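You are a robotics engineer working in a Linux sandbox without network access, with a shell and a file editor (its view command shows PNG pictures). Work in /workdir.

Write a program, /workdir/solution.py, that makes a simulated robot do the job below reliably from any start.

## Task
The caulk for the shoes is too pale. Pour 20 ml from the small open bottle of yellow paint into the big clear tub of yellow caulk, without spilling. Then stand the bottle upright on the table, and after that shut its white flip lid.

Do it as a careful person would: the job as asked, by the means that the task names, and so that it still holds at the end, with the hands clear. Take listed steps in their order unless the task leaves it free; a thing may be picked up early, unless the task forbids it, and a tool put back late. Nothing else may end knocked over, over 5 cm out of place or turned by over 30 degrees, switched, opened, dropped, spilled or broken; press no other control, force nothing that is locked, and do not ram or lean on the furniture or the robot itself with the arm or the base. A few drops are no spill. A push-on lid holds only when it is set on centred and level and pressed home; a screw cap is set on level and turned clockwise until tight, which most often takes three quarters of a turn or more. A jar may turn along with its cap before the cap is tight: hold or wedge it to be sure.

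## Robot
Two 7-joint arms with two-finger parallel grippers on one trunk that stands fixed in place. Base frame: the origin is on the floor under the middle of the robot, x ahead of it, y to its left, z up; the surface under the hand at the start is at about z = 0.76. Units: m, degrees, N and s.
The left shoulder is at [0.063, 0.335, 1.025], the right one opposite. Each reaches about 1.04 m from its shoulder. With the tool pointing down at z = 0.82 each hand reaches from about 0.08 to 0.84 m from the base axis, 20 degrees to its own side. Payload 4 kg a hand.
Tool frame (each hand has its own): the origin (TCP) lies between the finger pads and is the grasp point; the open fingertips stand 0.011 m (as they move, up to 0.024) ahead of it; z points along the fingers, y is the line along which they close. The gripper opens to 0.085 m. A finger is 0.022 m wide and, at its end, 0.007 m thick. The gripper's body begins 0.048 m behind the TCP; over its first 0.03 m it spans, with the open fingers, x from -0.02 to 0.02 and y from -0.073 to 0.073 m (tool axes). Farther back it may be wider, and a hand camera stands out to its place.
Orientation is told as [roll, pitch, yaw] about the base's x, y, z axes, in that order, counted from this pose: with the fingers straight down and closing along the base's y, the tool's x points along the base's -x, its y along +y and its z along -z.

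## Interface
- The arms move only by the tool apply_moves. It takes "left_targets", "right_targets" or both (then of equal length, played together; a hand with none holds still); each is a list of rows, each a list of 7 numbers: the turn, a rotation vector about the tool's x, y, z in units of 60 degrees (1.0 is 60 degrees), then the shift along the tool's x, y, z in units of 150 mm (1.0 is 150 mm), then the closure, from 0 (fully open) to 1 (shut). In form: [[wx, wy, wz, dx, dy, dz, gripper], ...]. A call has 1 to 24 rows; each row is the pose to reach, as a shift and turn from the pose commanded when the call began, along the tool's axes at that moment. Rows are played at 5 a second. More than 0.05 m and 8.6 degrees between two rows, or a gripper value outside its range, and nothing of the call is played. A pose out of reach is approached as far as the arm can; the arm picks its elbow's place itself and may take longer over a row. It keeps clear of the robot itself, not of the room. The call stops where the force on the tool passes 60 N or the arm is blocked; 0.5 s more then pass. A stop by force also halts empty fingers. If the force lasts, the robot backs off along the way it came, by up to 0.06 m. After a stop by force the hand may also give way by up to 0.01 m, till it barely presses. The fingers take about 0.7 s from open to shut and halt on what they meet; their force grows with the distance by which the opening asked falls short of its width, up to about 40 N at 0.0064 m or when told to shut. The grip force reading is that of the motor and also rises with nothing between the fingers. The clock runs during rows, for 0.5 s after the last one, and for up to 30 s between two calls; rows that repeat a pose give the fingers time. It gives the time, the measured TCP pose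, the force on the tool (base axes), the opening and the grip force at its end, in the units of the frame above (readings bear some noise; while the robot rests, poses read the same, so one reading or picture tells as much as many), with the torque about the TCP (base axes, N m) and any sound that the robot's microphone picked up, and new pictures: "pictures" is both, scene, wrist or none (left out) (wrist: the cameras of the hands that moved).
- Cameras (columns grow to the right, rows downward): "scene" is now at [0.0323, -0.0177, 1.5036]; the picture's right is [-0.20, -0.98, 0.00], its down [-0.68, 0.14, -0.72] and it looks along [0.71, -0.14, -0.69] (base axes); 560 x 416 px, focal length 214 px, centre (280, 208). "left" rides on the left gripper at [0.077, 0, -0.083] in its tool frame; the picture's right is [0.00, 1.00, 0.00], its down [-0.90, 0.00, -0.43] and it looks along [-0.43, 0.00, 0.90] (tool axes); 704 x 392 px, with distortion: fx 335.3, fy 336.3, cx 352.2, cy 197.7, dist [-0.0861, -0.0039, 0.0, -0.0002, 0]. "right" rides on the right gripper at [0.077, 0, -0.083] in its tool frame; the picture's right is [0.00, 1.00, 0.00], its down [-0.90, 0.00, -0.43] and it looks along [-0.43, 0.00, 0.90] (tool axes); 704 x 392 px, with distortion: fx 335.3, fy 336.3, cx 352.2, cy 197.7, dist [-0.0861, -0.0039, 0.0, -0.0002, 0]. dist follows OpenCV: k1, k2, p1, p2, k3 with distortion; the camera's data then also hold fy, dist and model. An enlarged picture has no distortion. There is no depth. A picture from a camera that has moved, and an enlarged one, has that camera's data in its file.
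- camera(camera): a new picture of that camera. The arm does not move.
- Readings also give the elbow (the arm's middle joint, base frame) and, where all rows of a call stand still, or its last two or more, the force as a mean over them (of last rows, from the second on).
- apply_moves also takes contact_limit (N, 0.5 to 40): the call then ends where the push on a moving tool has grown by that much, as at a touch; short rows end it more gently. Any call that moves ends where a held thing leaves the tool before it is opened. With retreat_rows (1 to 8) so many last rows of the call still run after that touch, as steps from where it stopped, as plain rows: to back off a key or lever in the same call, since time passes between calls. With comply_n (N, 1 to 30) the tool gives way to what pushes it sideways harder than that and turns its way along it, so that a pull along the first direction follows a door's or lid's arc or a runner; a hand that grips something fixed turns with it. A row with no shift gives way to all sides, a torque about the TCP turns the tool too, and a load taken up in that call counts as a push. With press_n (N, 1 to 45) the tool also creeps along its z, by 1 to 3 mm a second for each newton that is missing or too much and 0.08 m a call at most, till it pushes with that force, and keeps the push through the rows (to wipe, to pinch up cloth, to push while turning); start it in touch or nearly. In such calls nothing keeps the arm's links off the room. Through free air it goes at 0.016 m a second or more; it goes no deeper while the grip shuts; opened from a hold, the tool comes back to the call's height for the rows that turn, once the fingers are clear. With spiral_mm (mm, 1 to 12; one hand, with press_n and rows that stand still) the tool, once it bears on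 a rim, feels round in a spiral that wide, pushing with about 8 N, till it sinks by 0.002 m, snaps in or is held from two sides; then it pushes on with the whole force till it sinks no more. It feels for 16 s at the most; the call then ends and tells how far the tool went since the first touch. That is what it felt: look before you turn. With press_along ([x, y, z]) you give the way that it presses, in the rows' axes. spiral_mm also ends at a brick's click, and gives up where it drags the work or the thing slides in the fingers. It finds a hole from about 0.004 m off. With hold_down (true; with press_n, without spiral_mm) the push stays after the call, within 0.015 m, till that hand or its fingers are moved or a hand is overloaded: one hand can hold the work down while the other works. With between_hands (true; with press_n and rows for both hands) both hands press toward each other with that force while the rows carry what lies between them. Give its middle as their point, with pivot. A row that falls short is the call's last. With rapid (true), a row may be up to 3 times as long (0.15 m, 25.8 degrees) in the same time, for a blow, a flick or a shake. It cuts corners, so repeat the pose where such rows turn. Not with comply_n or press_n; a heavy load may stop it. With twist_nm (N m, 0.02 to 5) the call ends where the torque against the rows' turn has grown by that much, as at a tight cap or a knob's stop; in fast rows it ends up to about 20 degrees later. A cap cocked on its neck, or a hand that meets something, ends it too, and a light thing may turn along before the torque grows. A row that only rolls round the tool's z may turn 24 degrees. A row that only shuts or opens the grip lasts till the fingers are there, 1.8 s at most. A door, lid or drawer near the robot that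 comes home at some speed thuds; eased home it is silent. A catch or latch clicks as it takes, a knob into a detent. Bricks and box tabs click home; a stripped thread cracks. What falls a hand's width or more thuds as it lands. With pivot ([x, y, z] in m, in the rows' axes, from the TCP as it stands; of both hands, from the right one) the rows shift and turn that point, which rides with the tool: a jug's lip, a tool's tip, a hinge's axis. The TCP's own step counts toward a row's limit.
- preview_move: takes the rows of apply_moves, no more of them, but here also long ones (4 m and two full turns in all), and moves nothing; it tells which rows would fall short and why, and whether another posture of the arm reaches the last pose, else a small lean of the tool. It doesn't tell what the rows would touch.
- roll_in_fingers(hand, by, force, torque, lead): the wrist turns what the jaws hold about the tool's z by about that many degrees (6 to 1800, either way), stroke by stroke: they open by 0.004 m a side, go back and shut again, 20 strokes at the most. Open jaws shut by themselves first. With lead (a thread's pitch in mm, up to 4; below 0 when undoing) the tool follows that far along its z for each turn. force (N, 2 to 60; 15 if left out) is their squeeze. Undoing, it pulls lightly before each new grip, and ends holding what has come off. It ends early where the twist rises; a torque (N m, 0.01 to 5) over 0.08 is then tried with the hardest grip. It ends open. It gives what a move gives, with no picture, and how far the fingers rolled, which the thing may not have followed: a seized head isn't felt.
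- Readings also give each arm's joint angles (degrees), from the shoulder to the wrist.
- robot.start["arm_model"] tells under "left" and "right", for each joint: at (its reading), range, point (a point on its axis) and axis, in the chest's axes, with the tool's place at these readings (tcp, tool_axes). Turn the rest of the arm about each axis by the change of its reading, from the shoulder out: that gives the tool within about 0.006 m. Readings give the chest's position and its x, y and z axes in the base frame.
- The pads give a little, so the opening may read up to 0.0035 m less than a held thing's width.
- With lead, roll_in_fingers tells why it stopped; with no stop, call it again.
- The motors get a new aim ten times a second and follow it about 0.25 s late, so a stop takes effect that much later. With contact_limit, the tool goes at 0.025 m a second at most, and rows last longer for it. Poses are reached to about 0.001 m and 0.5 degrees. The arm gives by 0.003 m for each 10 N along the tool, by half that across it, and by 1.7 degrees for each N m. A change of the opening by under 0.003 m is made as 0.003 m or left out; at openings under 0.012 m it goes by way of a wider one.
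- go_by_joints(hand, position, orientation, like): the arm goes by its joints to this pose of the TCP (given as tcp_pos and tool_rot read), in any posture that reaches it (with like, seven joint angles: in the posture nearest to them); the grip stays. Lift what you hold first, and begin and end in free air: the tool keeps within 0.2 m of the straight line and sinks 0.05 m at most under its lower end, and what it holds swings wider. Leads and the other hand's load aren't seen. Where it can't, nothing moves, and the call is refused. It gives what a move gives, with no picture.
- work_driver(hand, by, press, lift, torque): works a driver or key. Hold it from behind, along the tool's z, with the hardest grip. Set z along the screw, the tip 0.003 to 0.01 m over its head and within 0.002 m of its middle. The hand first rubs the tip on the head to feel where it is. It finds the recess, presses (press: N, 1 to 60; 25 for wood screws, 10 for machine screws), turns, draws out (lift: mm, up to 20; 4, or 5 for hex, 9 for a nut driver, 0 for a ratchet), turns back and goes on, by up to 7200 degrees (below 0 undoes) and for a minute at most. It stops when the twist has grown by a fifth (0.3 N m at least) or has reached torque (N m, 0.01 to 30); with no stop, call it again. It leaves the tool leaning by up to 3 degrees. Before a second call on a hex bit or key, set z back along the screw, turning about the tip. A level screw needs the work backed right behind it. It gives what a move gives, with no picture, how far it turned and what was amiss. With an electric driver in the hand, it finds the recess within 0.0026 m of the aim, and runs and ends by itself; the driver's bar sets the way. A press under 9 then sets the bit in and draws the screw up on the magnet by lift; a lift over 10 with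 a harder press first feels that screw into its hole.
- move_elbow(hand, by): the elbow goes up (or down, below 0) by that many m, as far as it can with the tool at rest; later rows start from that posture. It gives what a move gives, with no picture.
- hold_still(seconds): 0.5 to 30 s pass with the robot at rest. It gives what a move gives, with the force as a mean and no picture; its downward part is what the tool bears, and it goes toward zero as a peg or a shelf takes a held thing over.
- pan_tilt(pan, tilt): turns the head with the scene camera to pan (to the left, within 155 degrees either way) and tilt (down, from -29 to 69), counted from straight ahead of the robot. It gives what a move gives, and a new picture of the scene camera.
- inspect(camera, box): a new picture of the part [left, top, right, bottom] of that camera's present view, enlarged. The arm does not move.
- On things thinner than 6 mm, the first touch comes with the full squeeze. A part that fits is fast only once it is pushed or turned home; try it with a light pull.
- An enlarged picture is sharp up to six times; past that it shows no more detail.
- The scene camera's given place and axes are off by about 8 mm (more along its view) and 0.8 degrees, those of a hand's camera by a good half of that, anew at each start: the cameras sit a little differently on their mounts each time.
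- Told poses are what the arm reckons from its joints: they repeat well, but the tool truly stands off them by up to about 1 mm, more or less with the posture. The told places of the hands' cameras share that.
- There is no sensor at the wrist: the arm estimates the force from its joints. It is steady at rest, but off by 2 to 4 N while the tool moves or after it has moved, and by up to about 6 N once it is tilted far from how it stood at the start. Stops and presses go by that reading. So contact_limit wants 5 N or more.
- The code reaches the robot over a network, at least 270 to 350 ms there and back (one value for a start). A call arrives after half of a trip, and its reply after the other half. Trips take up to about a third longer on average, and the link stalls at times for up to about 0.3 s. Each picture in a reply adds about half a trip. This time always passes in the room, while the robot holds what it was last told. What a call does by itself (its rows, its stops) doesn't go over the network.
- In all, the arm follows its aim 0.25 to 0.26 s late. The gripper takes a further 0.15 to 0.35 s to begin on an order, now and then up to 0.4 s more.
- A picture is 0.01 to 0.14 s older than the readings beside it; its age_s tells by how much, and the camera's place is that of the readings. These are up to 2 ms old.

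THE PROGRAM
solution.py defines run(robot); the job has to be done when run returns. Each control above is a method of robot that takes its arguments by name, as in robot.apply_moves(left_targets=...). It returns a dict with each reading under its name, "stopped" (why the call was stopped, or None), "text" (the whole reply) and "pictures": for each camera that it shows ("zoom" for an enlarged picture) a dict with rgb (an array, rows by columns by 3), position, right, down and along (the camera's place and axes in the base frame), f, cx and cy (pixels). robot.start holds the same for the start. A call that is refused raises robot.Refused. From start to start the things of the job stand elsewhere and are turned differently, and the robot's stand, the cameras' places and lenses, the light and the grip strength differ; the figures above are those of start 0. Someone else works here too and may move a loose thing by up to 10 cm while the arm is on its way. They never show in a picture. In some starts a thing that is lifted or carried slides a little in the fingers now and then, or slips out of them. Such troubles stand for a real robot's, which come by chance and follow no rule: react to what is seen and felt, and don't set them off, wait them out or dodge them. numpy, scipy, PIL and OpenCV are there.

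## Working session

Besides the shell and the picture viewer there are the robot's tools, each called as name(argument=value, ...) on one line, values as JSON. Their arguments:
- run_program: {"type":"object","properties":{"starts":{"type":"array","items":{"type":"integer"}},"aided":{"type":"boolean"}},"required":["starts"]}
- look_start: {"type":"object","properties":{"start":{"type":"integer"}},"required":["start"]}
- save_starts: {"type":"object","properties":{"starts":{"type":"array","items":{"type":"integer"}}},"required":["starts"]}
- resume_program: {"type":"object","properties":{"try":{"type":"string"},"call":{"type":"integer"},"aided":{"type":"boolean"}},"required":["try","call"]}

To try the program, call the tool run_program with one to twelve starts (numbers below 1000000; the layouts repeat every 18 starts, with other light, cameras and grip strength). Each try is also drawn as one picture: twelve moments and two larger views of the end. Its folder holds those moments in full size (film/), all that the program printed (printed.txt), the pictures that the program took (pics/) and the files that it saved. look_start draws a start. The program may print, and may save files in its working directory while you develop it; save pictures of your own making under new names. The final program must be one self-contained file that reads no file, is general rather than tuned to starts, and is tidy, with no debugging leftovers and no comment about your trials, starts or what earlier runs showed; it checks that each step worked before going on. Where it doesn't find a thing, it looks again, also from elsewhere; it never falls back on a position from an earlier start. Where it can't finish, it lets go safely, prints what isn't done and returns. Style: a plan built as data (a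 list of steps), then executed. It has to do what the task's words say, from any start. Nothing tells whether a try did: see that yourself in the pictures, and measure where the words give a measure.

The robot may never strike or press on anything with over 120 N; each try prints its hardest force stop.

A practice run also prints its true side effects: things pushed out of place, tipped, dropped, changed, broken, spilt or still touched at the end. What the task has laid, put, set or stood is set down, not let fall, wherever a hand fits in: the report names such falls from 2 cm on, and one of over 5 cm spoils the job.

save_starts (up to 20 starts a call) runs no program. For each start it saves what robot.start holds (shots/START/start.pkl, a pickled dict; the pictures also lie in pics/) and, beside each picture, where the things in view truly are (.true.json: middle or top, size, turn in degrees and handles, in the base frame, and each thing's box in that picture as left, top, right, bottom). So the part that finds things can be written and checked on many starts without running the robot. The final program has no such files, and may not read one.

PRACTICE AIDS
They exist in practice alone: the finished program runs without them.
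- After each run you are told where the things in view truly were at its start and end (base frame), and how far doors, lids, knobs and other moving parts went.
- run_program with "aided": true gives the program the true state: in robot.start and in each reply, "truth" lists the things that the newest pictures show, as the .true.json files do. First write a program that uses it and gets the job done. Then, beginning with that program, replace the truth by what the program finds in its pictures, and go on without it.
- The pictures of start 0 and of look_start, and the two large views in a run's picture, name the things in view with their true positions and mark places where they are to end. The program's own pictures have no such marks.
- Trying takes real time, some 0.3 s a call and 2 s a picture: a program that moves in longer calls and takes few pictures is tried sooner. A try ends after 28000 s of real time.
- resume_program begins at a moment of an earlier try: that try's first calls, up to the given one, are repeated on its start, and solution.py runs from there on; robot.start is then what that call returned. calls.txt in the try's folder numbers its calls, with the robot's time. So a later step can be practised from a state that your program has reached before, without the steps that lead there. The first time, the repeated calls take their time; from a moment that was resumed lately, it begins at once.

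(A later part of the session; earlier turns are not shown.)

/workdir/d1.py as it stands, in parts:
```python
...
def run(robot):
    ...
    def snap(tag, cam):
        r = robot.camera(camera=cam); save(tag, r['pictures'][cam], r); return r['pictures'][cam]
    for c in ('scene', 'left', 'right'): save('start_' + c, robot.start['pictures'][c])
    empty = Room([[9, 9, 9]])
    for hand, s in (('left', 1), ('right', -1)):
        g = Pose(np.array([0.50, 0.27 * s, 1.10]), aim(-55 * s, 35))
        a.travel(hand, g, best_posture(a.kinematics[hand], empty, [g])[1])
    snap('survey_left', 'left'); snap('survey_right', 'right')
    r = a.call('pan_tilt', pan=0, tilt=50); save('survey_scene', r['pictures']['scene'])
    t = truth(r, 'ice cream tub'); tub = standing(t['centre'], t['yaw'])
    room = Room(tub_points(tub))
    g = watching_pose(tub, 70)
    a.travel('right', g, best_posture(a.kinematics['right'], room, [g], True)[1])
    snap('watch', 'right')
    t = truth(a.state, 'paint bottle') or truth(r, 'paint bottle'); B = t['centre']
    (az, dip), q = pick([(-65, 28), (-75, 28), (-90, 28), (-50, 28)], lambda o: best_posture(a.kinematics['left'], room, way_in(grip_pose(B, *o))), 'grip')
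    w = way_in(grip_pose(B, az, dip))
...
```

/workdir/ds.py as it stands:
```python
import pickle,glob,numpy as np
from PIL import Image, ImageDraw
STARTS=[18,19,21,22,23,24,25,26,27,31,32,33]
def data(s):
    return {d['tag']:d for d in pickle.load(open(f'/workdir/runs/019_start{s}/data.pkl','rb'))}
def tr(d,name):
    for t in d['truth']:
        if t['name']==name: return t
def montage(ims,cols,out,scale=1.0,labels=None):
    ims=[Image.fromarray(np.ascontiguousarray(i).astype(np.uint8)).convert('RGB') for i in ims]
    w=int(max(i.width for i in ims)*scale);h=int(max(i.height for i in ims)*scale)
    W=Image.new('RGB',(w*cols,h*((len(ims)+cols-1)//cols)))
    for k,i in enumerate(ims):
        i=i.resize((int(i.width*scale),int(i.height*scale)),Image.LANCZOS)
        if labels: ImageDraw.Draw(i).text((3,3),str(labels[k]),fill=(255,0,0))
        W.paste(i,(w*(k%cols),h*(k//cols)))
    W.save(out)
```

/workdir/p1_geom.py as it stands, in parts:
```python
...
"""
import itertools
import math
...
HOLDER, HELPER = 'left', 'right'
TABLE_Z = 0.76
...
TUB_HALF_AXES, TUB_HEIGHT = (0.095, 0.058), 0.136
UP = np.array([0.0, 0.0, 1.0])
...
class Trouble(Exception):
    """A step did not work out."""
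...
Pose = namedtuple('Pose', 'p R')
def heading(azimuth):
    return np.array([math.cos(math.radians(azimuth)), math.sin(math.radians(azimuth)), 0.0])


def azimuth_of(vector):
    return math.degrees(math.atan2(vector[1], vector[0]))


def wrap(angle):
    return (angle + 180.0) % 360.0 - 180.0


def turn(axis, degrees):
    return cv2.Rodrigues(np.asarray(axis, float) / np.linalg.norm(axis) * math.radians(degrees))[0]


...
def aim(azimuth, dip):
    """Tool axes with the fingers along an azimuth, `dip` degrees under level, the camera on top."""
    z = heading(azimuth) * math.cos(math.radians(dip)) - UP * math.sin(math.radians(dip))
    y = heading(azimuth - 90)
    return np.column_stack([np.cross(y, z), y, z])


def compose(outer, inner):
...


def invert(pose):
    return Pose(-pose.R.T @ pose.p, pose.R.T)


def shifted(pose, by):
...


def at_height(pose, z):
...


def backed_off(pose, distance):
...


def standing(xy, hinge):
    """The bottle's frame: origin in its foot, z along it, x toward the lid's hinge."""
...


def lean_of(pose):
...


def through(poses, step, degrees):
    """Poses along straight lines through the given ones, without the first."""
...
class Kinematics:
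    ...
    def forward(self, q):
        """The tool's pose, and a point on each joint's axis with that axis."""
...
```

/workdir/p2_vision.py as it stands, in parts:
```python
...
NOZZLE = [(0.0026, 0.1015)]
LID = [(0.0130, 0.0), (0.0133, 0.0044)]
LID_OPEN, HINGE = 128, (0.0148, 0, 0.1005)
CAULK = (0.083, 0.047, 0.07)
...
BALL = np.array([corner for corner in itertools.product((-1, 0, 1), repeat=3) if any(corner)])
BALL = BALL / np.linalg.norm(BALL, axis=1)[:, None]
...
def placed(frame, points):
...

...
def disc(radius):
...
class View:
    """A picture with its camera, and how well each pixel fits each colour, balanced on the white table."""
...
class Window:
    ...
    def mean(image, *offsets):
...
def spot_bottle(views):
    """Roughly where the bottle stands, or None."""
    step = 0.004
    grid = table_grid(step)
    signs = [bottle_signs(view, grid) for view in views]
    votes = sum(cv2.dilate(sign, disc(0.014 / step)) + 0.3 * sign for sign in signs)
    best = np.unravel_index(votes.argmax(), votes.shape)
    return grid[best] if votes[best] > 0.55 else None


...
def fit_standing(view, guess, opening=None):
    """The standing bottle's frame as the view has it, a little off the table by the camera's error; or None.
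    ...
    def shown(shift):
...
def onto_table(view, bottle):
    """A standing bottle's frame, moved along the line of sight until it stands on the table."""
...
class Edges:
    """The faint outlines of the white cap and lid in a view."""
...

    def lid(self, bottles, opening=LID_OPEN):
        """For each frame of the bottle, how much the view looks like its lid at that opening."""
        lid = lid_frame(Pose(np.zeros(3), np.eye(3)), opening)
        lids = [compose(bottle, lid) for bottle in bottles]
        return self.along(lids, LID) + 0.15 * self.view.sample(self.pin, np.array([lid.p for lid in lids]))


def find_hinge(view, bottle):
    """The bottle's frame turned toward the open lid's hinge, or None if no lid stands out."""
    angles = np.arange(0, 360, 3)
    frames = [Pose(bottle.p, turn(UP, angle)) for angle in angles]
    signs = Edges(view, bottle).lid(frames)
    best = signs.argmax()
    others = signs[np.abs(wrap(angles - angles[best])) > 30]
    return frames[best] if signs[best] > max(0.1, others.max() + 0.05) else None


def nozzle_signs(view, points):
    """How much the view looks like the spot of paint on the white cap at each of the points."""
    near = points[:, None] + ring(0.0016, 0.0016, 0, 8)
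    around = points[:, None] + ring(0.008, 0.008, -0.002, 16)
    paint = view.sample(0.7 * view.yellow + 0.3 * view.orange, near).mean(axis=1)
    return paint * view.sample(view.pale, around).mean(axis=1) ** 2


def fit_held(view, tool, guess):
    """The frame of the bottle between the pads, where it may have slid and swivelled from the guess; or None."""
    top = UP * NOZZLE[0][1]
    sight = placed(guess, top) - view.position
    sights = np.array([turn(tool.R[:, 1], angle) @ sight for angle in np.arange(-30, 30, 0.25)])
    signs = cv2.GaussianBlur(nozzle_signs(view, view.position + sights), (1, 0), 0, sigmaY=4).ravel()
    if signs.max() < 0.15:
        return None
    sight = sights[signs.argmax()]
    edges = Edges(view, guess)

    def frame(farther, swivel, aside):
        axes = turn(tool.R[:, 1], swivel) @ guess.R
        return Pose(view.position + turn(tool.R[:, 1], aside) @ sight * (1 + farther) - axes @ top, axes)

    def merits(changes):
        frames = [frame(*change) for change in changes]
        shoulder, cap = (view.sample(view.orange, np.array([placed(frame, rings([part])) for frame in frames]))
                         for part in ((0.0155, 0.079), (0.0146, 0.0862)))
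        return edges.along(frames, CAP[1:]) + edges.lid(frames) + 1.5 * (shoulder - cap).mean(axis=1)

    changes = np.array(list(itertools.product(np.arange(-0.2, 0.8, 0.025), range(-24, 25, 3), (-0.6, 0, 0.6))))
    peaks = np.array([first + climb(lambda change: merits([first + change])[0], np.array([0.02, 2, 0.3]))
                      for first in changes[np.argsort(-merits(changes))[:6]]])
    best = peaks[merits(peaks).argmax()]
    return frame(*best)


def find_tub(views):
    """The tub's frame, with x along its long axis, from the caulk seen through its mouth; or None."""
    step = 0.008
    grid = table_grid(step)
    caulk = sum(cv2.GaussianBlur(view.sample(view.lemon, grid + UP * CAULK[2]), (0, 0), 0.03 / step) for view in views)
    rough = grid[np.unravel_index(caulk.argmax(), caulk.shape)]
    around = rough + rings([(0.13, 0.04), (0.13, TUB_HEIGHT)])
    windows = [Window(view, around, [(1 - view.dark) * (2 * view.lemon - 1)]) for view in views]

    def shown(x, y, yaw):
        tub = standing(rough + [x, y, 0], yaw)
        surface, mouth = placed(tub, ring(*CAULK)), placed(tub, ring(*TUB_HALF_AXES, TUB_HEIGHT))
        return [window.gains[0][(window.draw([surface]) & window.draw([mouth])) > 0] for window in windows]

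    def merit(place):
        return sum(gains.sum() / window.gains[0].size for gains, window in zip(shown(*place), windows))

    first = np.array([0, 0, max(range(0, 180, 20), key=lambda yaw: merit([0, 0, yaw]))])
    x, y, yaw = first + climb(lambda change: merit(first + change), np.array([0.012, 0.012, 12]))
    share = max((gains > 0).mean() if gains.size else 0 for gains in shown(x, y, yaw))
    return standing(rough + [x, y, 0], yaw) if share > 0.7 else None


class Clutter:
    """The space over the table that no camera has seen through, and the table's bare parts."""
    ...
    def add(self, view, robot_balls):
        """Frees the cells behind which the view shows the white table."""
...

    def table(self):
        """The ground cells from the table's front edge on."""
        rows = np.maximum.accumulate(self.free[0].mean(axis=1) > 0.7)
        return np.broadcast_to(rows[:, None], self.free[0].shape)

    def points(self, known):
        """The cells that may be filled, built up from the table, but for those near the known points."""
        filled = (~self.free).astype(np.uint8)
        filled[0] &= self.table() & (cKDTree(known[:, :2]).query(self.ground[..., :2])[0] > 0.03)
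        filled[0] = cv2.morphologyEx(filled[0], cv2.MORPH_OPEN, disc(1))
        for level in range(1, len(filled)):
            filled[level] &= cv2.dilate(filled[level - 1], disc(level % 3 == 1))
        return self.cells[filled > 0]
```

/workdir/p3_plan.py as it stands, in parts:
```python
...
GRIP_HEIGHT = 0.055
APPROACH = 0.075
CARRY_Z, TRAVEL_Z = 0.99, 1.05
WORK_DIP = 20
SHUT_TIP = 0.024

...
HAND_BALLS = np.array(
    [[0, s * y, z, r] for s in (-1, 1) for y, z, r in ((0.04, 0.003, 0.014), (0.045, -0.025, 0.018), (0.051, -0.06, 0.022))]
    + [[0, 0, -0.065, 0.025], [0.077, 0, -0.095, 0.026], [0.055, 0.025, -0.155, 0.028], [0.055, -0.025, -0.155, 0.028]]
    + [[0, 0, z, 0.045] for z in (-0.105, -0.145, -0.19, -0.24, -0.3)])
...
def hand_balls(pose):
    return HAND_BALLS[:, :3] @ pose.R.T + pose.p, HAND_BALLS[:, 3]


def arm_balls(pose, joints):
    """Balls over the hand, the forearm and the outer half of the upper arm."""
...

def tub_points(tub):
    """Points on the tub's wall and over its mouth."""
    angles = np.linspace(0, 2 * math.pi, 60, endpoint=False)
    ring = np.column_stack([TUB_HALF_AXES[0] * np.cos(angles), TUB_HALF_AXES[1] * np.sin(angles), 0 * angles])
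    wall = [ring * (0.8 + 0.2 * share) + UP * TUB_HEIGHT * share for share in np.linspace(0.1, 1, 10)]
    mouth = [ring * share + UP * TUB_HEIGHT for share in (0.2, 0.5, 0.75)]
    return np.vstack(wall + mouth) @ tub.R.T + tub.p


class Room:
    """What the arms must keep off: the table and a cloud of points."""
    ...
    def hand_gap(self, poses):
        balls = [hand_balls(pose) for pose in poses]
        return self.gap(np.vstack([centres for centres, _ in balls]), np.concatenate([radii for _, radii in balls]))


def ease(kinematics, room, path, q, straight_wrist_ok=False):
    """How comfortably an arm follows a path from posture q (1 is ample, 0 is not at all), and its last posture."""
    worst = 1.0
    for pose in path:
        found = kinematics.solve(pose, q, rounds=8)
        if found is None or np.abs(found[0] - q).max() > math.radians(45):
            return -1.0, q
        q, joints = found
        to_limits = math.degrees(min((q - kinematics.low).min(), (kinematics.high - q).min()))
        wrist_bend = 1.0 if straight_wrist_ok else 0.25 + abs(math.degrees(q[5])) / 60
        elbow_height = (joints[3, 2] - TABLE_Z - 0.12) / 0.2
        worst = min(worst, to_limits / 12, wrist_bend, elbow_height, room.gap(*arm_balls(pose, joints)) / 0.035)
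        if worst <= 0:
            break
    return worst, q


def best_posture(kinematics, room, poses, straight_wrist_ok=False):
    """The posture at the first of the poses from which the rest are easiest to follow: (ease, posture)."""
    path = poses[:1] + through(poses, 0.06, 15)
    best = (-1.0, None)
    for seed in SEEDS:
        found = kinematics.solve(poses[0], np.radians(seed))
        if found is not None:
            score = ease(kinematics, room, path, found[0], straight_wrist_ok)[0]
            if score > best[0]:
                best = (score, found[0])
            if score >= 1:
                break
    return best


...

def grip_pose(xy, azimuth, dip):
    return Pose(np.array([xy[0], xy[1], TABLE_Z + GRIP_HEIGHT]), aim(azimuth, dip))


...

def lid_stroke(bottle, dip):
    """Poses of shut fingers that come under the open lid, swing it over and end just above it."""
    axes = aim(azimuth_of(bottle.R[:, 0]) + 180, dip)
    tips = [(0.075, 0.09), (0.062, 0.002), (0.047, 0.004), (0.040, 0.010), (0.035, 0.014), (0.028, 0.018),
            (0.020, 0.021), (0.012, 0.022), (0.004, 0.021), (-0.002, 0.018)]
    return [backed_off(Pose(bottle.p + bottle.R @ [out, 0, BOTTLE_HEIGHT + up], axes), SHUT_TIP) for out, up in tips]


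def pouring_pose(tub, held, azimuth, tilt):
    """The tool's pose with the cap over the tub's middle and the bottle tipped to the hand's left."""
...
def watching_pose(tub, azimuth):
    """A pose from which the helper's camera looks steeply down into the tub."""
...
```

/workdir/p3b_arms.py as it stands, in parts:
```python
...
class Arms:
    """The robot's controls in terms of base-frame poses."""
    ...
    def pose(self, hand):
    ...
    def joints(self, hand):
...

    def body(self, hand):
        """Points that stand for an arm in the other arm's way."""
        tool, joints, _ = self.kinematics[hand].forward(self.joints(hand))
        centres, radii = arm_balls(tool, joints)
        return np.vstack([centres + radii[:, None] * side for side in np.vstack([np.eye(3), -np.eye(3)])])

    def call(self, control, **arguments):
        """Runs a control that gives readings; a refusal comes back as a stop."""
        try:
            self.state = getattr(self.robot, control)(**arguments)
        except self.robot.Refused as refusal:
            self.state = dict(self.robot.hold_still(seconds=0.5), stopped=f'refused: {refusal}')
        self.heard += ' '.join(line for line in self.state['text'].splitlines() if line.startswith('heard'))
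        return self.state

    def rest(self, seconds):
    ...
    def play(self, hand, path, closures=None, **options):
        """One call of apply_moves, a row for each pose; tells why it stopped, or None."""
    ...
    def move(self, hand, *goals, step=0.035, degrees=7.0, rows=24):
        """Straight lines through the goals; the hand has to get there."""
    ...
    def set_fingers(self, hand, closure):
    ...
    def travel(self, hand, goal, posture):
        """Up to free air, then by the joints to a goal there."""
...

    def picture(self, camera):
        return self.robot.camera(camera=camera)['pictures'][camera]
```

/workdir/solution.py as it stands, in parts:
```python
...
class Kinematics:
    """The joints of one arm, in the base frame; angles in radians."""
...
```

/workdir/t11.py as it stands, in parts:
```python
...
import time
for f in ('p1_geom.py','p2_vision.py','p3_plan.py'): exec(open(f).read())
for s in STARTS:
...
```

```bash
cd /workdir; python3 - <<'EOF'
s=open('p2_vision.py').read()
s=s.replace('''    best = peaks[merits(peaks).argmax()]
    return frame(*best)''','''    fits = merits(peaks)
    return frame(*peaks[fits.argmax()]) if fits.max() > 0.4 else None''')
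s=s.replace("def fit_held(view, tool, guess):","def fit_held(view, tool, guess, opening):").replace("edges.lid(frames) + 1.5","edges.lid(frames, opening) + 1.5")
s=s.replace("def lid(self, bottles, opening=LID_OPEN):","def lid(self, bottles, opening):")
a=s.index('def find_hinge('); b=s.index('def nozzle_signs(')
s=s[:a]+'''def find_lid(view, bottle):
    """The bottle's frame turned toward the open lid's hinge and the lid's angle, or None if no lid stands out."""
    edges = Edges(view, bottle)
    angles = np.arange(0, 360, 3)
    frames = [Pose(bottle.p, turn(UP, angle)) for angle in angles]
    signs = np.array([edges.lid(frames, opening) for opening in LID_OPENINGS])
    signs[1:] -= 0.1
    opening, best = np.unravel_index(signs.argmax(), signs.shape)
    others = signs[:, np.abs(wrap(angles - angles[best])) > 30]
    return (frames[best], LID_OPENINGS[opening]) if signs.max() > max(0.1, others.max() + 0.05) else None


'''+s[b:]
s=s.replace("LID_OPEN, HINGE = 128, (0.0148, 0, 0.1005)","HINGE = (0.0148, 0, 0.1005)\nLID_OPENINGS = (128, 150, 139, 116, 104, 92, 80, 68, 56)")
s=s.replace("votes[best] > 0.55","votes[best] > 0.8")
s=s.replace("[(1 - view.dark) * (2 * view.lemon - 1)]) for view in views]","[(1 - view.dark) * (1 - view.blue) * (2 * view.lemon - 1)]) for view in views]")
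s=s.replace("share = max((gains > 0).mean() if gains.size else 0 for gains in shown(x, y, yaw))","share = max((gains > 0).sum() / max(100, (np.abs(gains) > 0.2).sum()) for gains in shown(x, y, yaw))").replace("if share > 0.7 else None","if share > 0.6 else None")
a=s.index('    def table(self):')
s=s[:a]+'''    def table(self):
        """The ground cells from the table's front edge on."""
        rows = np.maximum.accumulate(self.free[0].mean(axis=1) > 0.7)
        return np.broadcast_to(rows[:, None], self.free[0].shape)

    def forget(self, points):
        """Frees the ground under things that are known by themselves."""
        self.free[:3] |= cKDTree(points[:, :2]).query(self.ground[..., :2])[0] < 0.03

    def is_bare(self, spot):
        near = np.linalg.norm(self.ground - spot, axis=2) < 0.045
        return near.any() and (self.free[:3].all(axis=0) & self.table())[near].all()

    def points(self):
        """The cells that may be filled, built up from the table."""
        filled = (~self.free).astype(np.uint8)
        filled[0] = cv2.morphologyEx(filled[0] & self.table(), cv2.MORPH_OPEN, disc(1))
        for level in range(1, len(filled)):
            filled[level] &= cv2.dilate(filled[level - 1], disc(level % 3 == 1))
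        return self.cells[filled > 0]
'''
open('p2_vision.py','w').write(s)

s=open('p3_plan.py').read()
s=s.replace("CARRY_Z, TRAVEL_Z = 0.99, 1.05\nWORK_DIP = 20\n","GRIP_DIP = 24\nCARRY_Z, TRAVEL_Z = 0.99, 1.08\n")
s=s.replace('''    angles = np.linspace(0, 2 * math.pi, 60, endpoint=False)
    ring = np.column_stack([TUB_HALF_AXES[0] * np.cos(angles), TUB_HALF_AXES[1] * np.sin(angles), 0 * angles])
    wall = [ring * (0.8 + 0.2 * share) + UP * TUB_HEIGHT * share for share in np.linspace(0.1, 1, 10)]
    mouth = [ring * share + UP * TUB_HEIGHT for share in (0.2, 0.5, 0.75)]
    return np.vstack(wall + mouth) @ tub.R.T + tub.p''','''    rim = ring(*TUB_HALF_AXES, 0, 60)
    wall = [rim * (0.8 + 0.2 * share) + UP * TUB_HEIGHT * share for share in np.linspace(0.1, 1, 10)]
    mouth = [rim * share + UP * TUB_HEIGHT for share in (0.2, 0.5, 0.75)]
    return placed(tub, np.vstack(wall + mouth))''')
s=s.replace("return HAND_BALLS[:, :3] @ pose.R.T + pose.p, HAND_BALLS[:, 3]","return placed(pose, HAND_BALLS[:, :3]), HAND_BALLS[:, 3]")
s=s.replace('''def ease(kinematics''','''    def bottle_gap(self, frames):
        middles = np.array([[0, 0, 0.02], [0, 0, 0.055], [0, 0, 0.09], [0.026, 0, 0.113]])
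        return self.tree.query(np.vstack([placed(frame, middles) for frame in frames]))[0].min() - 0.018


def ease(kinematics''').replace("in balls]))\n\n\n    def bottle_gap","in balls]))\n\n    def bottle_gap")
s=s.replace('''    path = poses[:1] + through(poses, 0.06, 15)
    best = (-1.0, None)
''','''    path = poses[:1] + through(poses, 0.06, 15)
    best = (-1.0, None)
    if room.hand_gap(path) <= 0:
        return best
''')
a=s.index('def grip_pose('); b=s.index('def lid_stroke(')
s=s[:a]+'''def grip_pose(bottle, azimuth):
    return Pose(bottle.p + UP * GRIP_HEIGHT, aim(azimuth, GRIP_DIP))


def way_in(grip):
    """From above, down to a spot behind the bottle and on to the grip."""
    ready = backed_off(grip, APPROACH)
    return [at_height(ready, TRAVEL_Z), ready, grip]


def ways_across(start, end):
    """Ways to carry the bottle from one grip pose to another: low and straight, low round a corner, or high."""
    low = [shifted(start, UP * 0.012), shifted(end, UP * 0.012)]
    corners = [Pose(np.array([first.p[0], second.p[1], first.p[2]]), through(low, 9, 999)[0].R)
               for first, second in (low, low[::-1])]
    return [low, *([low[0], corner, low[1]] for corner in corners),
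            [low[0], at_height(start, CARRY_Z), at_height(end, CARRY_Z), low[1]]]


'''+s[b:]
open('p3_plan.py','w').write(s)

s=open('p3b_arms.py').read()
a=s.index('    def body('); b=s.index('    def call(')
s=s[:a]+'''    def balls(self, *hands):
        """Balls over these arms as they stand: (centres, radii)."""
        balls = [arm_balls(*self.kinematics[hand].forward(self.joints(hand))[:2]) for hand in hands]
        return np.vstack([centres for centres, _ in balls]), np.concatenate([radii for _, radii in balls])

'''+s[b:]
s=s.replace('''    def picture(self, camera):
        return self.robot.camera(camera=camera)['pictures'][camera]''','''    def look(self, camera):
        return View(self.robot.camera(camera=camera)['pictures'][camera])''')
open('p3b_arms.py','w').write(s)
s=open('p3_plan.py').read()
s=s.replace('''def tub_points(''','''def skin(centres, radii):
    """Points on the surfaces of balls."""
    return (centres[:, None] + radii[:, None, None] * BALL).reshape(-1, 3)


def tub_points(''')
open('p3_plan.py','w').write(s)
EOF
cat > p4_job.py <<'EOF'

# ---------------------------------------------------------------- the job

WANTED_ML, NEAR_ENOUGH_ML = 20.0, 2.5
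NEWTONS_PER_ML, EMPTY_WEIGHT = 0.0108, 0.17
SAFE_TILT, STEEPEST_TILT = 55, 120
HINGE_AZIMUTH, HINGE_LEEWAY = -125, 30
WIDE, LOOSE, SHUT = 0.22, 0.5, 1.0

# Where the left hand looks from (place, azimuth, dip; the right hand mirrors it), and the head's tilt.
SURVEYS = [((0.50, 0.27, 1.10), -55, 35, 50), ((0.42, 0.22, 1.20), -25, 45, 60), ((0.66, 0.30, 1.12), -90, 35, 42)]
GRIP_AZIMUTHS = (-70, -85, -55, -100, -40, -115, -25, -130, -10)
POUR_AZIMUTHS = (-90, -105, -75, -120, -135)
WATCH_AZIMUTHS = (70, 50, 90, 30)
PUSH_DIPS = (55, 45, 65)


def tilt_for(wanted, inside):
    """The tilt at which one dip of the bottle gives the wanted ml, with so many ml inside."""
    return 102


def pour_path(grip, tub, held, azimuth):
    return [grip, at_height(grip, CARRY_Z)] + [pouring_pose(tub, held, azimuth, tilt) for tilt in (0, 60, STEEPEST_TILT)]


class Job:
    """What is known of the things, and the steps of the job."""

    def __init__(self, robot):
        self.arms = Arms(robot)
        self.clutter = Clutter()
        self.map([View(picture) for picture in robot.start['pictures'].values()])
        self.tub = self.bottle = self.lid_angle = self.spot = None
        self.around = None      # the azimuth from which the holder's fingers are round the bottle
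        self.held = None        # the bottle's frame in the holder's, while it is gripped and seen
        self.first_held = self.first_seen = self.last_seen = None
        self.first_weight = self.weight = None
        self.pours = 0
        self.stood = self.lid_shut = self.clear = False

    # ---- looking

    def map(self, views):
        for view in views:
            self.clutter.add(view, self.arms.balls(HOLDER, HELPER))

    def room(self, *others):
        """The obstacles: the clutter, the tub and the given points."""
        return Room(self.clutter.points(), tub_points(self.tub), *others)

    def room_of(self, hand):
        return self.room(skin(*self.arms.balls(HELPER if hand == HOLDER else HOLDER)))

    def hinge(self):
        return azimuth_of(self.bottle.R[:, 0])

    def sight(self, search=False):
        """Measures the standing bottle with the holder's camera; gives the view and the bottle as it has it."""
        view = self.arms.look(HOLDER)
        rough = spot_bottle([view]) if search else self.bottle.p
        seen = None if rough is None else fit_standing(view, Pose(rough, self.bottle.R), self.lid_angle)
        if seen is None or np.linalg.norm(onto_table(view, seen).p - self.bottle.p) > 0.03:
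            raise Trouble('the bottle does not stand where it was seen before')
        lid = None if self.lid_shut else find_lid(view, seen)
        if lid is not None:
            seen = fit_standing(view, *lid) or lid[0]
            self.lid_angle = lid[1]
        self.bottle = onto_table(view, seen)
        return view, seen

    def watch_tub(self):
        """Measures the tub with the helper's camera."""
        tub = find_tub([self.arms.look(HELPER)])
        if tub is None or np.linalg.norm(tub.p - self.tub.p) > 0.03:
            raise Trouble('the tub does not stand where it was seen before')
        return tub

    # ---- planning

    def rate_pour(self, room, bottle, grip_azimuth):
        """The ease of pouring after a grip from this azimuth, and the posture to come in with."""
        grip = grip_pose(bottle, grip_azimuth)
        held = compose(invert(grip), bottle)
        best = (-1.0, None)
        for azimuth in POUR_AZIMUTHS if room.hand_gap(way_in(grip)) > 0 else ():
            path = way_in(grip)[:2] + pour_path(grip, self.tub, held, azimuth)
            best = max(best, best_posture(self.arms.kinematics[HOLDER], room, path), key=lambda rating: rating[0])
            if best[0] > 0.4:
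                break
        return best

    def rate_push(self, room, bottle, dip):
        stroke = lid_stroke(bottle, dip)
        return best_posture(self.arms.kinematics[HELPER], room, [at_height(stroke[0], TRAVEL_Z), *stroke], True)

    def choose_spot(self):
        """A bare spot of the table from which the holder can pour, and where the helper can shut the lid."""
        room = self.room()

        def rate(spot):
            bottle = standing(spot, HINGE_AZIMUTH)
            if not self.clutter.is_bare(bottle.p) or room.bottle_gap([bottle]) < 0.05:
                return -1.0, None
            push = min(self.rate_push(room, standing(spot, HINGE_AZIMUTH + off), PUSH_DIPS[0])[0] for off in (-20, 20))
            return min(push, self.rate_pour(room, bottle, GRIP_AZIMUTHS[0])[0]) if push > 0.2 else push, None

        spots = sorted(itertools.product(np.arange(0.40, 0.70, 0.03), np.arange(-0.02, 0.30, 0.03)),
                       key=lambda spot: math.dist(spot, (0.55, 0.14)))
        if math.dist(self.bottle.p[:2], spots[0]) < 0.1:
            spots.insert(0, self.bottle.p[:2])
        return standing(pick(spots, rate, 'work on the bottle', good=0.4)[0], 0).p

    # ---- handling the bottle

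    def come_behind(self, azimuth, posture):
        """Brings the holder's open fingers behind the bottle, looking at it on the way."""
        self.leave()
        self.arms.travel(HOLDER, way_in(grip_pose(self.bottle, azimuth))[0], posture)
        self.arms.set_fingers(HOLDER, WIDE)
        for above in (0.055, 0):
            self.arms.move(HOLDER, shifted(way_in(grip_pose(self.bottle, azimuth))[1], UP * above))
            self.sight(search=True)

    def come_round(self, azimuth, posture):
        """Brings the holder's open fingers round the bottle."""
        self.come_behind(azimuth, posture)
        self.around = azimuth
        self.arms.move(HOLDER, *way_in(grip_pose(self.bottle, azimuth))[1:], step=0.015)

    def come_round_to_pour(self):
        if self.around is None:
            room = self.room_of(HOLDER)
            self.come_round(*pick(GRIP_AZIMUTHS[:4], lambda azimuth: self.rate_pour(room, self.bottle, azimuth),
                                  'pour', good=0.35))

    def squeeze(self):
        self.arms.set_fingers(HOLDER, SHUT)
        if not 0.028 < self.arms.opening(HOLDER) < 0.036:
            raise Trouble('the fingers did not close on the body of the bottle')

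    def grasp(self):
        """Centres the fingers on the bottle, shuts them and notes how it sits between them."""
        self.sight()
        self.arms.move(HOLDER, grip_pose(self.bottle, self.around))
        self.squeeze()
        view, seen = self.sight()
        tool = self.arms.pose(HOLDER)
        self.bottle = shifted(self.bottle, tool.R[:, 1] * ((tool.p - self.bottle.p) @ tool.R[:, 1]))
        self.held = self.first_held = compose(invert(tool), self.bottle)
        self.first_seen = self.last_seen = compose(invert(tool), fit_held(view, tool, seen, self.lid_angle) or seen)

    def check_grip(self):
        """Follows a little sliding of the bottle in the fingers; more than that is trouble."""
        tool = self.arms.pose(HOLDER)
        seen = fit_held(self.arms.look(HOLDER), tool, compose(tool, self.last_seen), self.lid_angle)
        if seen is None or self.arms.opening(HOLDER) < 0.0285:
            self.held = None
            raise Trouble('the bottle slipped')
        seen = compose(invert(tool), seen)
        self.last_seen = seen
        self.held = compose(compose(seen, invert(self.first_seen)), self.first_held)
        change = compose(invert(self.first_held), self.held)
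        if lean_of(change) > 18 or np.linalg.norm(placed(change, UP * GRIP_HEIGHT) - UP * GRIP_HEIGHT) > 0.018:
            raise Trouble('the bottle slid in the fingers')

    def carry(self, *goals):
        """Carries the bottle through the goals, checking the grip at each, and more often as it rises."""
        for goal in goals:
            while goal.p[2] > self.arms.aimed[HOLDER].p[2] + 0.03 and self.arms.aimed[HOLDER].p[2] < 0.9:
                self.arms.move(HOLDER, shifted(self.arms.aimed[HOLDER], UP * 0.02), step=0.01)
                self.check_grip()
            self.arms.move(HOLDER, goal, step=0.02, degrees=6)
            self.check_grip()

    def set_down(self):
        """Lowers the bottle, upright if its lean is known, until the table bears it, and loosens the fingers."""
        start = self.arms.aimed[HOLDER]
        end = at_height(start, TABLE_Z + GRIP_HEIGHT)
        near = start
        if self.held is not None:
            bottle = compose(start, self.held)
            self.bottle = standing(placed(bottle, UP * GRIP_HEIGHT), azimuth_of(bottle.R[:, 0]))
            end = compose(self.bottle, invert(self.held))
            start = at_height(end, max(start.p[2], end.p[2] + 0.008))
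            near = shifted(end, UP * 0.008)
            self.arms.move(HOLDER, start)
        path = through([start, near], 0.005, 5) + through([near, shifted(end, -0.006 * UP)], 0.0015, 5)
        for first in range(0, len(path), 24):
            if self.arms.play(HOLDER, path[first:first + 24], contact_limit=7):
                break
        self.held = None
        self.arms.play(HOLDER, [self.arms.aimed[HOLDER]] * 3, [0.58, LOOSE, LOOSE])
        self.arms.set_fingers(HOLDER, WIDE)

    def leave(self):
        """Draws the holder's open fingers back from the bottle."""
        if self.around is not None:
            self.arms.set_fingers(HOLDER, WIDE)
            tool = self.arms.aimed[HOLDER]
            level = shifted(tool, -0.025 * heading(azimuth_of(tool.R[:, 2])))
            self.around = None
            self.arms.move(HOLDER, level, backed_off(level, APPROACH - 0.02), step=0.015)

    def recover(self):
        """Sets down what is held, takes both hands up and forgets where things stood."""
        arms = self.arms
        if arms.pose(HELPER).p[2] < TRAVEL_Z - 0.01:
            arms.move(HELPER, at_height(arms.aimed[HELPER], TRAVEL_Z))
        arms.set_fingers(HELPER, 0.0)
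        if arms.closure[HOLDER] == SHUT and arms.opening(HOLDER) > 0.002:
            tool = arms.aimed[HOLDER]
            if tool.p[2] > TABLE_Z + GRIP_HEIGHT + 0.03 and math.dist(tool.p[:2], self.bottle.p[:2]) > 0.02:
                home = grip_pose(self.bottle, self.around)
                arms.move(HOLDER, *(at_height(pose, CARRY_Z + 0.06) for pose in (tool, home)), step=0.02, degrees=6)
            self.set_down()
        if arms.closure[HOLDER] != SHUT:
            self.leave()
        self.around = self.held = self.bottle = self.spot = None
        self.lid_angle = 0 if self.lid_shut else None
        arms.move(HOLDER, at_height(arms.aimed[HOLDER], TRAVEL_Z))
        arms.set_fingers(HOLDER, 0.0)

    # ---- the steps

    def survey(self):
        for place, azimuth, dip, tilt in SURVEYS:
            for hand, side in ((HELPER, -1), (HOLDER, 1)):
                goal = Pose(np.array(place) * [1, side, 1], aim(azimuth * side, dip))
                self.arms.travel(hand, goal, best_posture(self.arms.kinematics[hand], Room([-UP]), [goal], True)[1])
            self.arms.call('pan_tilt', pan=0, tilt=tilt)
            views = [self.arms.look(camera) for camera in ('scene', HOLDER, HELPER)]
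            self.map(views)
            tub, foot = find_tub(views), spot_bottle(views)
            if tub is not None and foot is not None:
                self.tub, self.bottle = tub, standing(foot, 0)
                self.clutter.forget(np.vstack([tub_points(tub), foot]))
                return
        raise Trouble('did not find the tub' if tub is None else 'did not find the bottle standing on the table')

    def see_lid(self):
        room, azimuths = self.room_of(HOLDER), list(GRIP_AZIMUTHS)
        while self.lid_angle is None:
            azimuth, posture = pick(azimuths, lambda azimuth: best_posture(
                self.arms.kinematics[HOLDER], room, way_in(grip_pose(self.bottle, azimuth))), 'see the lid', good=0.6)
            azimuths.remove(azimuth)
            self.come_behind(azimuth, posture)

    def is_in_place(self):
        return self.lid_shut or (self.spot is not None and np.linalg.norm(self.bottle.p - self.spot) < 0.035
                                 and abs(wrap(self.hinge() - HINGE_AZIMUTH)) < HINGE_LEEWAY)

    def bring(self):
        """One carry toward the work spot, which also turns the bottle as far as the arm can."""
        if self.spot is None:
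            self.spot = self.choose_spot()
            return
        kinematics, room, goal = self.arms.kinematics[HOLDER], self.room_of(HOLDER), standing(self.spot, 0)
        firsts, lasts = ([azimuth for azimuth in GRIP_AZIMUTHS
                          if best_posture(kinematics, room, way_in(grip_pose(bottle, azimuth)))[0] > 0.15]
                         for bottle in (self.bottle, goal))

        def rate(option):
            start, end = grip_pose(self.bottle, option[0]), grip_pose(goal, option[1])
            held = compose(invert(start), self.bottle)
            for way in ways_across(start, end):
                gap = room.bottle_gap([compose(pose, held) for pose in through(way, 0.02, 15)])
                if gap > min(0.02, room.bottle_gap([self.bottle]) - 0.005):
                    score, posture = best_posture(kinematics, room, way_in(start) + way + way_in(end)[::-1])
                    if score > 0.15:
                        return score, (way, posture)
            return -1.0, None

        def turn_left_over(option):
            return max(10, abs(wrap(self.hinge() + option[1] - option[0] - HINGE_AZIMUTH)))

        options = sorted(itertools.product(firsts, lasts), key=turn_left_over)
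        (azimuth, _), (way, posture) = pick(options, rate, 'carry the bottle to the work spot', good=0.4)
        self.come_round(azimuth, posture)
        self.grasp()
        self.carry(shifted(self.arms.aimed[HOLDER], UP * 0.012), *through(way, 0.06, 40))
        self.set_down()
        self.leave()
        self.sight(search=True)

    def weigh(self):
        """Takes the bottle just off the table and lets it go, again and again: the arm feels its weight leave."""
        self.come_round_to_pour()
        arms, readings = self.arms, []
        for _ in range(8):
            grip = grip_pose(self.bottle, self.around)
            arms.move(HOLDER, grip)
            self.squeeze()
            arms.play(HOLDER, [shifted(grip, UP * 0.0025)] * 3)
            loaded = np.array(arms.rest(1.5)[f'{HOLDER}_mean force'])
            arms.set_fingers(HOLDER, LOOSE)
            readings.append(np.array(arms.rest(1.5)[f'{HOLDER}_mean force']) - loaded)
        self.weight = float(np.median(readings, axis=0)[2])
        if self.pours == 0:
            self.first_weight = self.weight
        self.sight()

    def poured(self):
        return (self.first_weight - self.weight) / NEWTONS_PER_ML

    def dip(self, azimuth):
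        """Tips the bottle over the tub for a fixed time and rights it again."""
        tilt = tilt_for(WANTED_ML - self.poured(), (self.weight - EMPTY_WEIGHT) / NEWTONS_PER_ML)
        upright, safe, steep = (pouring_pose(self.tub, self.held, azimuth, angle) for angle in (0, SAFE_TILT, tilt))
        down = [pouring_pose(self.tub, self.held, azimuth, angle) for angle in np.linspace(SAFE_TILT, tilt, 9)]
        self.arms.move(HOLDER, safe)
        self.pours, self.weight = self.pours + 1, None
        self.arms.play(HOLDER, down[1:] + [steep] * 5 + down[-2::-1])
        self.arms.move(HOLDER, safe, upright, degrees=8, rows=8)

    def pour(self):
        arms = self.arms
        room = self.room_of(HELPER)
        azimuth, posture = pick(WATCH_AZIMUTHS, lambda azimuth: best_posture(
            arms.kinematics[HELPER], room, [watching_pose(self.tub, azimuth)], True), 'watch the tub')
        arms.travel(HELPER, watching_pose(self.tub, azimuth), posture)
        self.tub = self.watch_tub()
        self.come_round_to_pour()
        self.grasp()
        grip, room = arms.aimed[HOLDER], self.room_of(HOLDER)
        azimuth, _ = pick(POUR_AZIMUTHS, lambda azimuth: ease(arms.kinematics[HOLDER], room, through(
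            pour_path(grip, self.tub, self.held, azimuth), 0.04, 10), arms.joints(HOLDER)), 'pour', good=0.45, least=0.05)
        self.carry(at_height(grip, CARRY_Z))
        self.carry(pouring_pose(self.tub, self.held, azimuth, 0))
        self.watch_tub()
        self.dip(azimuth)
        self.check_grip()
        arms.move(HOLDER, at_height(grip, CARRY_Z), step=0.025, rows=10)
        self.carry(shifted(grip, UP * 0.05))
        self.set_down()
        self.sight()

    def stand(self):
        """Takes the hand away and sees that the bottle stands by itself."""
        self.leave()
        self.arms.rest(1.0)
        self.sight(search=True)
        self.stood = True

    def shut_lid(self):
        """The holder steadies the standing bottle; the helper's shut fingers swing the lid over and press it home."""
        arms = self.arms
        self.come_round_to_pour()
        self.grasp()
        room = self.room_of(HELPER)
        dip, posture = pick(PUSH_DIPS, lambda dip: self.rate_push(room, self.bottle, dip), 'shut the lid', good=0.3, least=0.0)
        stroke = lid_stroke(self.bottle, dip)
        arms.travel(HELPER, at_height(stroke[0], TRAVEL_Z), posture)
        arms.set_fingers(HELPER, SHUT)
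        arms.move(HELPER, *stroke[:2], step=0.02)
        arms.heard = ''
        arms.move(HELPER, *stroke[2:], step=0.004)
        touched = arms.play(HELPER, through([stroke[-1], shifted(stroke[-1], -0.014 * UP)], 0.001, 5), contact_limit=8)
        depth = stroke[-1].p[2] - arms.pose(HELPER).p[2]
        home = 'click' in arms.heard or (touched and depth > 0.006)
        arms.move(HELPER, shifted(stroke[-1], UP * 0.02), stroke[0], at_height(stroke[0], TRAVEL_Z))
        arms.set_fingers(HELPER, 0.0)
        nozzle = placed(compose(arms.pose(HOLDER), self.last_seen), ring(0.002, 0.002, NOZZLE[0][1], 8))
        if not home or nozzle_signs(arms.look(HOLDER), nozzle).max() > 0.2:
            raise Trouble('the lid did not click shut')
        self.lid_shut, self.lid_angle = True, 0

    def clear_hands(self):
        if self.around is not None:
            self.arms.set_fingers(HOLDER, LOOSE)
            self.leave()
            self.sight(search=True)
        self.arms.move(HOLDER, at_height(self.arms.aimed[HOLDER], TRAVEL_Z))
        self.clear = True


Step = namedtuple('Step', 'goal action is_done')

# The first step that is not done is taken next, so a step comes round again when its result is lost.
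PLAN = [
    Step('find the tub and the bottle', Job.survey, lambda job: job.bottle is not None),
    Step('see how the lid stands', Job.see_lid, lambda job: job.lid_angle is not None),
    Step('bring the bottle to a clear spot, its hinge toward the helper', Job.bring, Job.is_in_place),
    Step('weigh the bottle', Job.weigh, lambda job: job.weight is not None),
    Step('pour 20 ml into the tub', Job.pour, lambda job: job.poured() > WANTED_ML - NEAR_ENOUGH_ML or job.pours >= 3),
    Step('stand the bottle upright on the table', Job.stand, lambda job: job.stood),
    Step('shut the lid', Job.shut_lid, lambda job: job.lid_shut),
    Step('clear the hands', Job.clear_hands, lambda job: job.clear),
]
MOST_STEPS, MOST_TROUBLES = 60, 8


def run(robot):
    job, troubles = Job(robot), 0
    for _ in range(MOST_STEPS):
        step = next((step for step in PLAN if not step.is_done(job)), None)
        if step is None or troubles == MOST_TROUBLES:
            break
        try:
            step.action(job)
        except Trouble as trouble:
            troubles += 1
            print(f'Could not {step.goal} yet: {trouble}.')
            with contextlib.suppress(Trouble):
                job.recover()
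    if step is None:
        print(f'Poured {job.poured():.1f} ml by weight; the bottle stands with its lid shut.')
    else:
        print('Not done: ' + '; '.join(later.goal for later in PLAN[PLAN.index(step):]) + '.')
EOF
sed -i 's/^import itertools$/import contextlib\nimport itertools/' p1_geom.py
cat > dev_common.py <<'EOF'


# ======== dev only
import os, pickle, time, json
START = int(os.getcwd().split('start')[-1]) if 'start' in os.getcwd() else -1
LOG = open('log.txt', 'w')
def log(*a): print(*a, file=LOG, flush=True)
def truth(job, name):
    for th in job.arms.state.get('truth', []):
        if th['name'] == name: return th
def _wrap_step(step):
    def action(job):
        t0, w0, c0 = job.arms.state['time_s'], time.time(), time.process_time()
        try:
            getattr(Job, step.action.__name__)(job)
        finally:
            t = truth(job, 'paint bottle'); b = job.bottle
            log(step.action.__name__, 't %.0f-%.0f wall %.0f cpu %.1f' % (t0, job.arms.state['time_s'], time.time() - w0, time.process_time() - c0),
                'bottle', b and b.p[:2].round(3), b and round(job.hinge()), job.lid_angle, 'true', t and (t['centre'], wrap(t['yaw'] + 90), t['tilt']), 'around', job.around, 'spot', job.spot, 'w', job.weight)
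    return step._replace(action=action)
PLAN[:] = [_wrap_step(s) for s in PLAN]
_pick = pick
def pick(options, rate, what, **k):
    scores = []
    def r(o):
        x = rate(o); scores.append(x[0]); return x
    res = _pick(options, r, what, **k); log('   pick', what, np.round(res[0], 2), 'ease %.2f' % max(scores), 'of', len(scores)); return res
_check = Job.check_grip
def check_grip(self):
    try: _check(self)
    finally:
        t = truth(self, 'paint bottle'); b = self.held and compose(self.arms.pose(HOLDER), self.held)
        c = self.held and compose(invert(self.first_held), self.held)
        if c is None or lean_of(c) > 4 or (t and t['tilt'] > 2): log('   grip t', self.arms.state['time_s'], 'z', self.arms.pose(HOLDER).p[2], b and (placed(b, UP * 0.051).round(3), round(lean_of(b))), t and (t['centre'], t['tilt']), self.arms.opening(HOLDER))
Job.check_grip = check_grip
EOF
cat > dev_nopour.py <<'EOF'
def dip(self, azimuth):
    upright, safe = (pouring_pose(self.tub, self.held, azimuth, angle) for angle in (0, SAFE_TILT))
    self.arms.move(HOLDER, safe); self.arms.look(HOLDER); self.arms.move(HOLDER, upright)
    self.pours = 3
Job.dip = dip
def weigh(self):
    self.come_round_to_pour()
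    arms, R = self.arms, []
    def series(n): return [arms.rest(0.5)['left_mean force'] for _ in range(n)]
    for variant in 'ABC':
        self.sight(); arms.set_fingers(HOLDER, LOOSE)
        base = grip_pose(self.bottle, self.around)
        if variant == 'B': arms.move(HOLDER, shifted(base, -UP * 0.018), shifted(base, -UP * 0.008), step=0.005)
        for i in range(6):
            grip = arms.aimed[HOLDER] if variant == 'B' else base
            if variant != 'B': arms.move(HOLDER, grip)
            self.squeeze()
            if variant == 'C': arms.play(HOLDER, [shifted(grip, UP * 0.008)] * 2 + [shifted(grip, UP * 0.002)])
            else: arms.play(HOLDER, [shifted(grip, UP * 0.0025)])
            a = series(4); z0 = arms.pose(HOLDER).p.copy()
            arms.set_fingers(HOLDER, 0.55)
            b = series(4)
            R.append((variant, a, b, z0, arms.pose(HOLDER).p.copy(), arms.state['left_joint angles']))
    pickle.dump(R, open('weigh.pkl', 'wb'))
    self.weight = self.first_weight = 0.58
    self.sight()
Job.weigh = weigh
EOF
cat > build.sh <<'EOF'
#!/bin/sh
# build.sh [dev files...]
cd /workdir; { cat p1_geom.py; echo; cat p2_vision.py; echo; echo; cat p3_plan.py p3b_arms.py p4_job.py; for f in "$@"; do cat $f; done; } > solution.py; python3 -m pyflakes solution.py 2>/dev/null | head; python3 -c "import ast;ast.parse(open('solution.py').read())"
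EOF
chmod +x build.sh; ./build.sh dev_common.py dev_nopour.py
cat > t13.py <<'EOF'
# offline planning check with the dataset's surveys
from ds import *
import time
exec(open('solution.py').read().split('# ======== dev only')[0])
class R:
    Refused=Exception
for s in STARTS:
    D=data(s); r=R(); r.start=dict(D['start_left']['state'],pictures={c:D['start_'+c]['pic'] for c in('scene','left','right')})
    j=Job(r); j.arms.state=D['survey_scene']['state']; V=[View(D['survey_'+c]['pic']) for c in('scene','left','right')]; j.map(V)
    j.tub=find_tub(V); foot=spot_bottle(V); b=tr(D['ready'],'paint bottle'); j.bottle=standing(foot,b['yaw']+90); j.clutter.forget(np.vstack([tub_points(j.tub),foot])); j.lid_angle=128
    t0=time.time(); j.bring(); o=f"{s} B {foot[:2].round(2)} h {j.hinge():.0f} tub {j.tub.p[:2].round(2)} spot {j.spot[:2].round(2)} {time.time()-t0:.1f}s"
    class Stop(Exception): pass
    _pick=pick
    def come(az,q): raise Stop
    j.come_round=come
    def pk(options,rate,what,**k):
        global res
        res=_pick(options,rate,what,**k); return res
    pick=pk
    for n in range(4):
        if j.is_in_place(): break
        t0=time.time()
        try: j.bring()
        except Stop: pass
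        (a,b_),(way,q)=res; j.bottle=standing(j.spot,j.hinge()+b_-a); o+=f" | {a}->{b_} way{len(way)} h {j.hinge():.0f} {time.time()-t0:.1f}s"
    pick=_pick
    print(o)
EOF
python3 t13.py
```

```text
18 B [0.72 0.07] h 106 tub [ 0.47 -0.15] spot [0.55 0.13] 0.2s | -55->-55 way2 h 106 0.3s | -100->-55 way2 h 151 0.3s | -100->-55 way2 h -164 0.3s | -85->-55 way2 h -134 0.2s
19 B [ 0.8  -0.05] h -156 tub [ 0.48 -0.16] spot [0.55 0.13] 0.1s | -70->-55 way2 h -141 0.2s
21 B [0.74 0.02] h 159 tub [0.58 0.01] spot [0.43 0.07] 9.2s | -70->-70 way4 h 159 0.5s | -115->-85 way2 h -171 0.5s | -115->-85 way2 h -141 0.4sTraceback (most recent call last):
  File "/workdir/t13.py", line 23, in <module>
    try: j.bring()
         ~~~~~~~^^
  File "<string>", line 976, in bring
  File "/workdir/t13.py", line 18, in pk
    res=_pick(options,rate,what,**k); return res
  File "<string>", line 563, in pick
Trouble: found no safe way to carry the bottle to the work spot
```

```bash
cd /workdir; cat > t14.py <<'EOF'
from ds import *
exec(open('solution.py').read().split('# ======== dev only')[0])
D=data(18); K=Kinematics(D['start_left']['state'],'left'); room=Room([-UP])
print(np.degrees(K.low),np.degrees(K.high))
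for GRIP_DIP in (24,32):
  print('dip',GRIP_DIP,'   az',list(range(20,-160,-15)))
  for xy in ((0.45,0.05),(0.45,0.18),(0.55,0.0),(0.55,0.13),(0.55,0.25),(0.65,0.0),(0.65,0.13),(0.78,0.0)):
    o=''
    for az in range(20,-160,-15):
        w=way_in(grip_pose(standing(xy,0),az)); e,q=best_posture(K,room,w); e2,q2=best_posture(K,room,w[1:]); e3,_=best_posture(K,room,w[1:],True)
        o+=' %3.0f/%3.0f/%3.0f'%(max(0,e*100),max(0,e2*100),max(0,e3*100))
    print(xy,o)
EOF
python3 t14.py
```

```text
[-175. -126. -175.    2. -175. -117. -175.] [175. 126. 175. 145. 175. 117. 175.]
dip 24    az [20, 5, -10, -25, -40, -55, -70, -85, -100, -115, -130, -145]
(0.45, 0.05)  100/100/100 100/100/100   0/  0/  0   0/  0/  0   0/  0/  0   0/  0/  0  55/ 63/ 63 100/100/100 100/100/100 100/100/100 100/100/100   0/ 78/ 78
(0.45, 0.18)   59/ 63/ 63   0/  0/  0   0/  0/  0   0/  0/  0   0/  0/  0   0/  0/  0 100/100/100 100/100/100 100/100/100 100/100/100  12/100/100   0/ 23/ 23
(0.55, 0.0)  100/100/100 100/100/100 100/100/100  18/ 26/ 26  10/ 17/ 17  80/ 89/ 89 100/100/100 100/100/100 100/100/100 100/100/100   0/ 71/ 71   0/  0/  0
(0.55, 0.13)  100/100/100  48/ 57/ 57   0/  0/  0   0/  0/  0   0/  0/  0  96/100/100 100/100/100 100/100/100 100/100/100  84/100/100   0/  1/  1   0/  0/  0
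(0.55, 0.25)   27/ 36/ 36   0/  0/  0   0/  0/  0   0/  0/  0  39/ 46/ 46 100/100/100 100/100/100 100/100/100 100/100/100   0/ 89/ 89   0/  0/  0   0/  0/  0
(0.65, 0.0)  100/100/100 100/100/100 100/100/100  78/100/100  87/100/100 100/100/100 100/100/100 100/100/100 100/100/100   0/  0/  0   0/  0/  0   0/  0/  0
(0.65, 0.13)  100/100/100 100/100/100  65/ 71/ 71  59/ 65/ 65 100/100/100 100/100/100 100/100/100 100/100/100 100/100/100   0/  0/  0   0/  0/  0   0/  0/  0
(0.78, 0.0)  100/100/100 100/100/100  94/100/100  60/ 96/100  94/100/100 100/100/100 100/100/100 100/100/100   0/  0/  0   0/  0/  0   0/  0/  0   0/  0/  0
dip 32    az [20, 5, -10, -25, -40, -55, -70, -85, -100, -115, -130, -145]
(0.45, 0.05)  100/100/100 100/100/100   0/  0/  0   0/  0/  0   0/  0/  0   0/  0/  0  63/ 61/ 66 100/100/100 100/100/100 100/100/100 100/100/100   0/100/100
(0.45, 0.18)   55/ 57/ 57   0/  0/  0   0/  0/  0   0/  0/  0   0/  0/  0   0/  0/  0 100/100/100 100/100/100 100/100/100 100/100/100  37/100/100   0/ 65/ 65
(0.55, 0.0)  100/100/100 100/100/100 100/100/100  54/ 54/ 54  41/ 47/ 47  93/100/100 100/100/100 100/100/100 100/100/100 100/100/100   0/100/100   0/  0/  0
(0.55, 0.13)  100/100/100  66/ 67/ 67   0/  0/  0   0/  0/  0   3/  3/  3 100/100/100 100/100/100 100/100/100 100/100/100 100/100/100   0/ 81/ 81   0/  0/  0
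(0.55, 0.25)   40/ 42/ 42   0/  0/  0   0/  0/  0   0/  0/  0  51/ 54/ 54 100/100/100 100/100/100 100/100/100 100/100/100   0/100/100   0/  0/  0   0/  0/  0
(0.65, 0.0)  100/100/100 100/100/100  99/100/100  55/100/100  70/100/100 100/100/100 100/100/100 100/100/100 100/100/100   0/ 95/ 95   0/  0/  0   0/  0/  0
(0.65, 0.13)  100/100/100 100/100/100  65/100/100  56/ 95/ 95 100/100/100 100/100/100 100/100/100 100/100/100 100/100/100   0/ 44/ 44   0/  0/  0   0/  0/  0
(0.78, 0.0)  100/100/100 100/100/100  80/ 97/100  44/ 76/100  83/ 98/100 100/100/100 100/100/100 100/100/100   0/  0/  0   0/  0/  0   0/  0/  0   0/  0/  0
```

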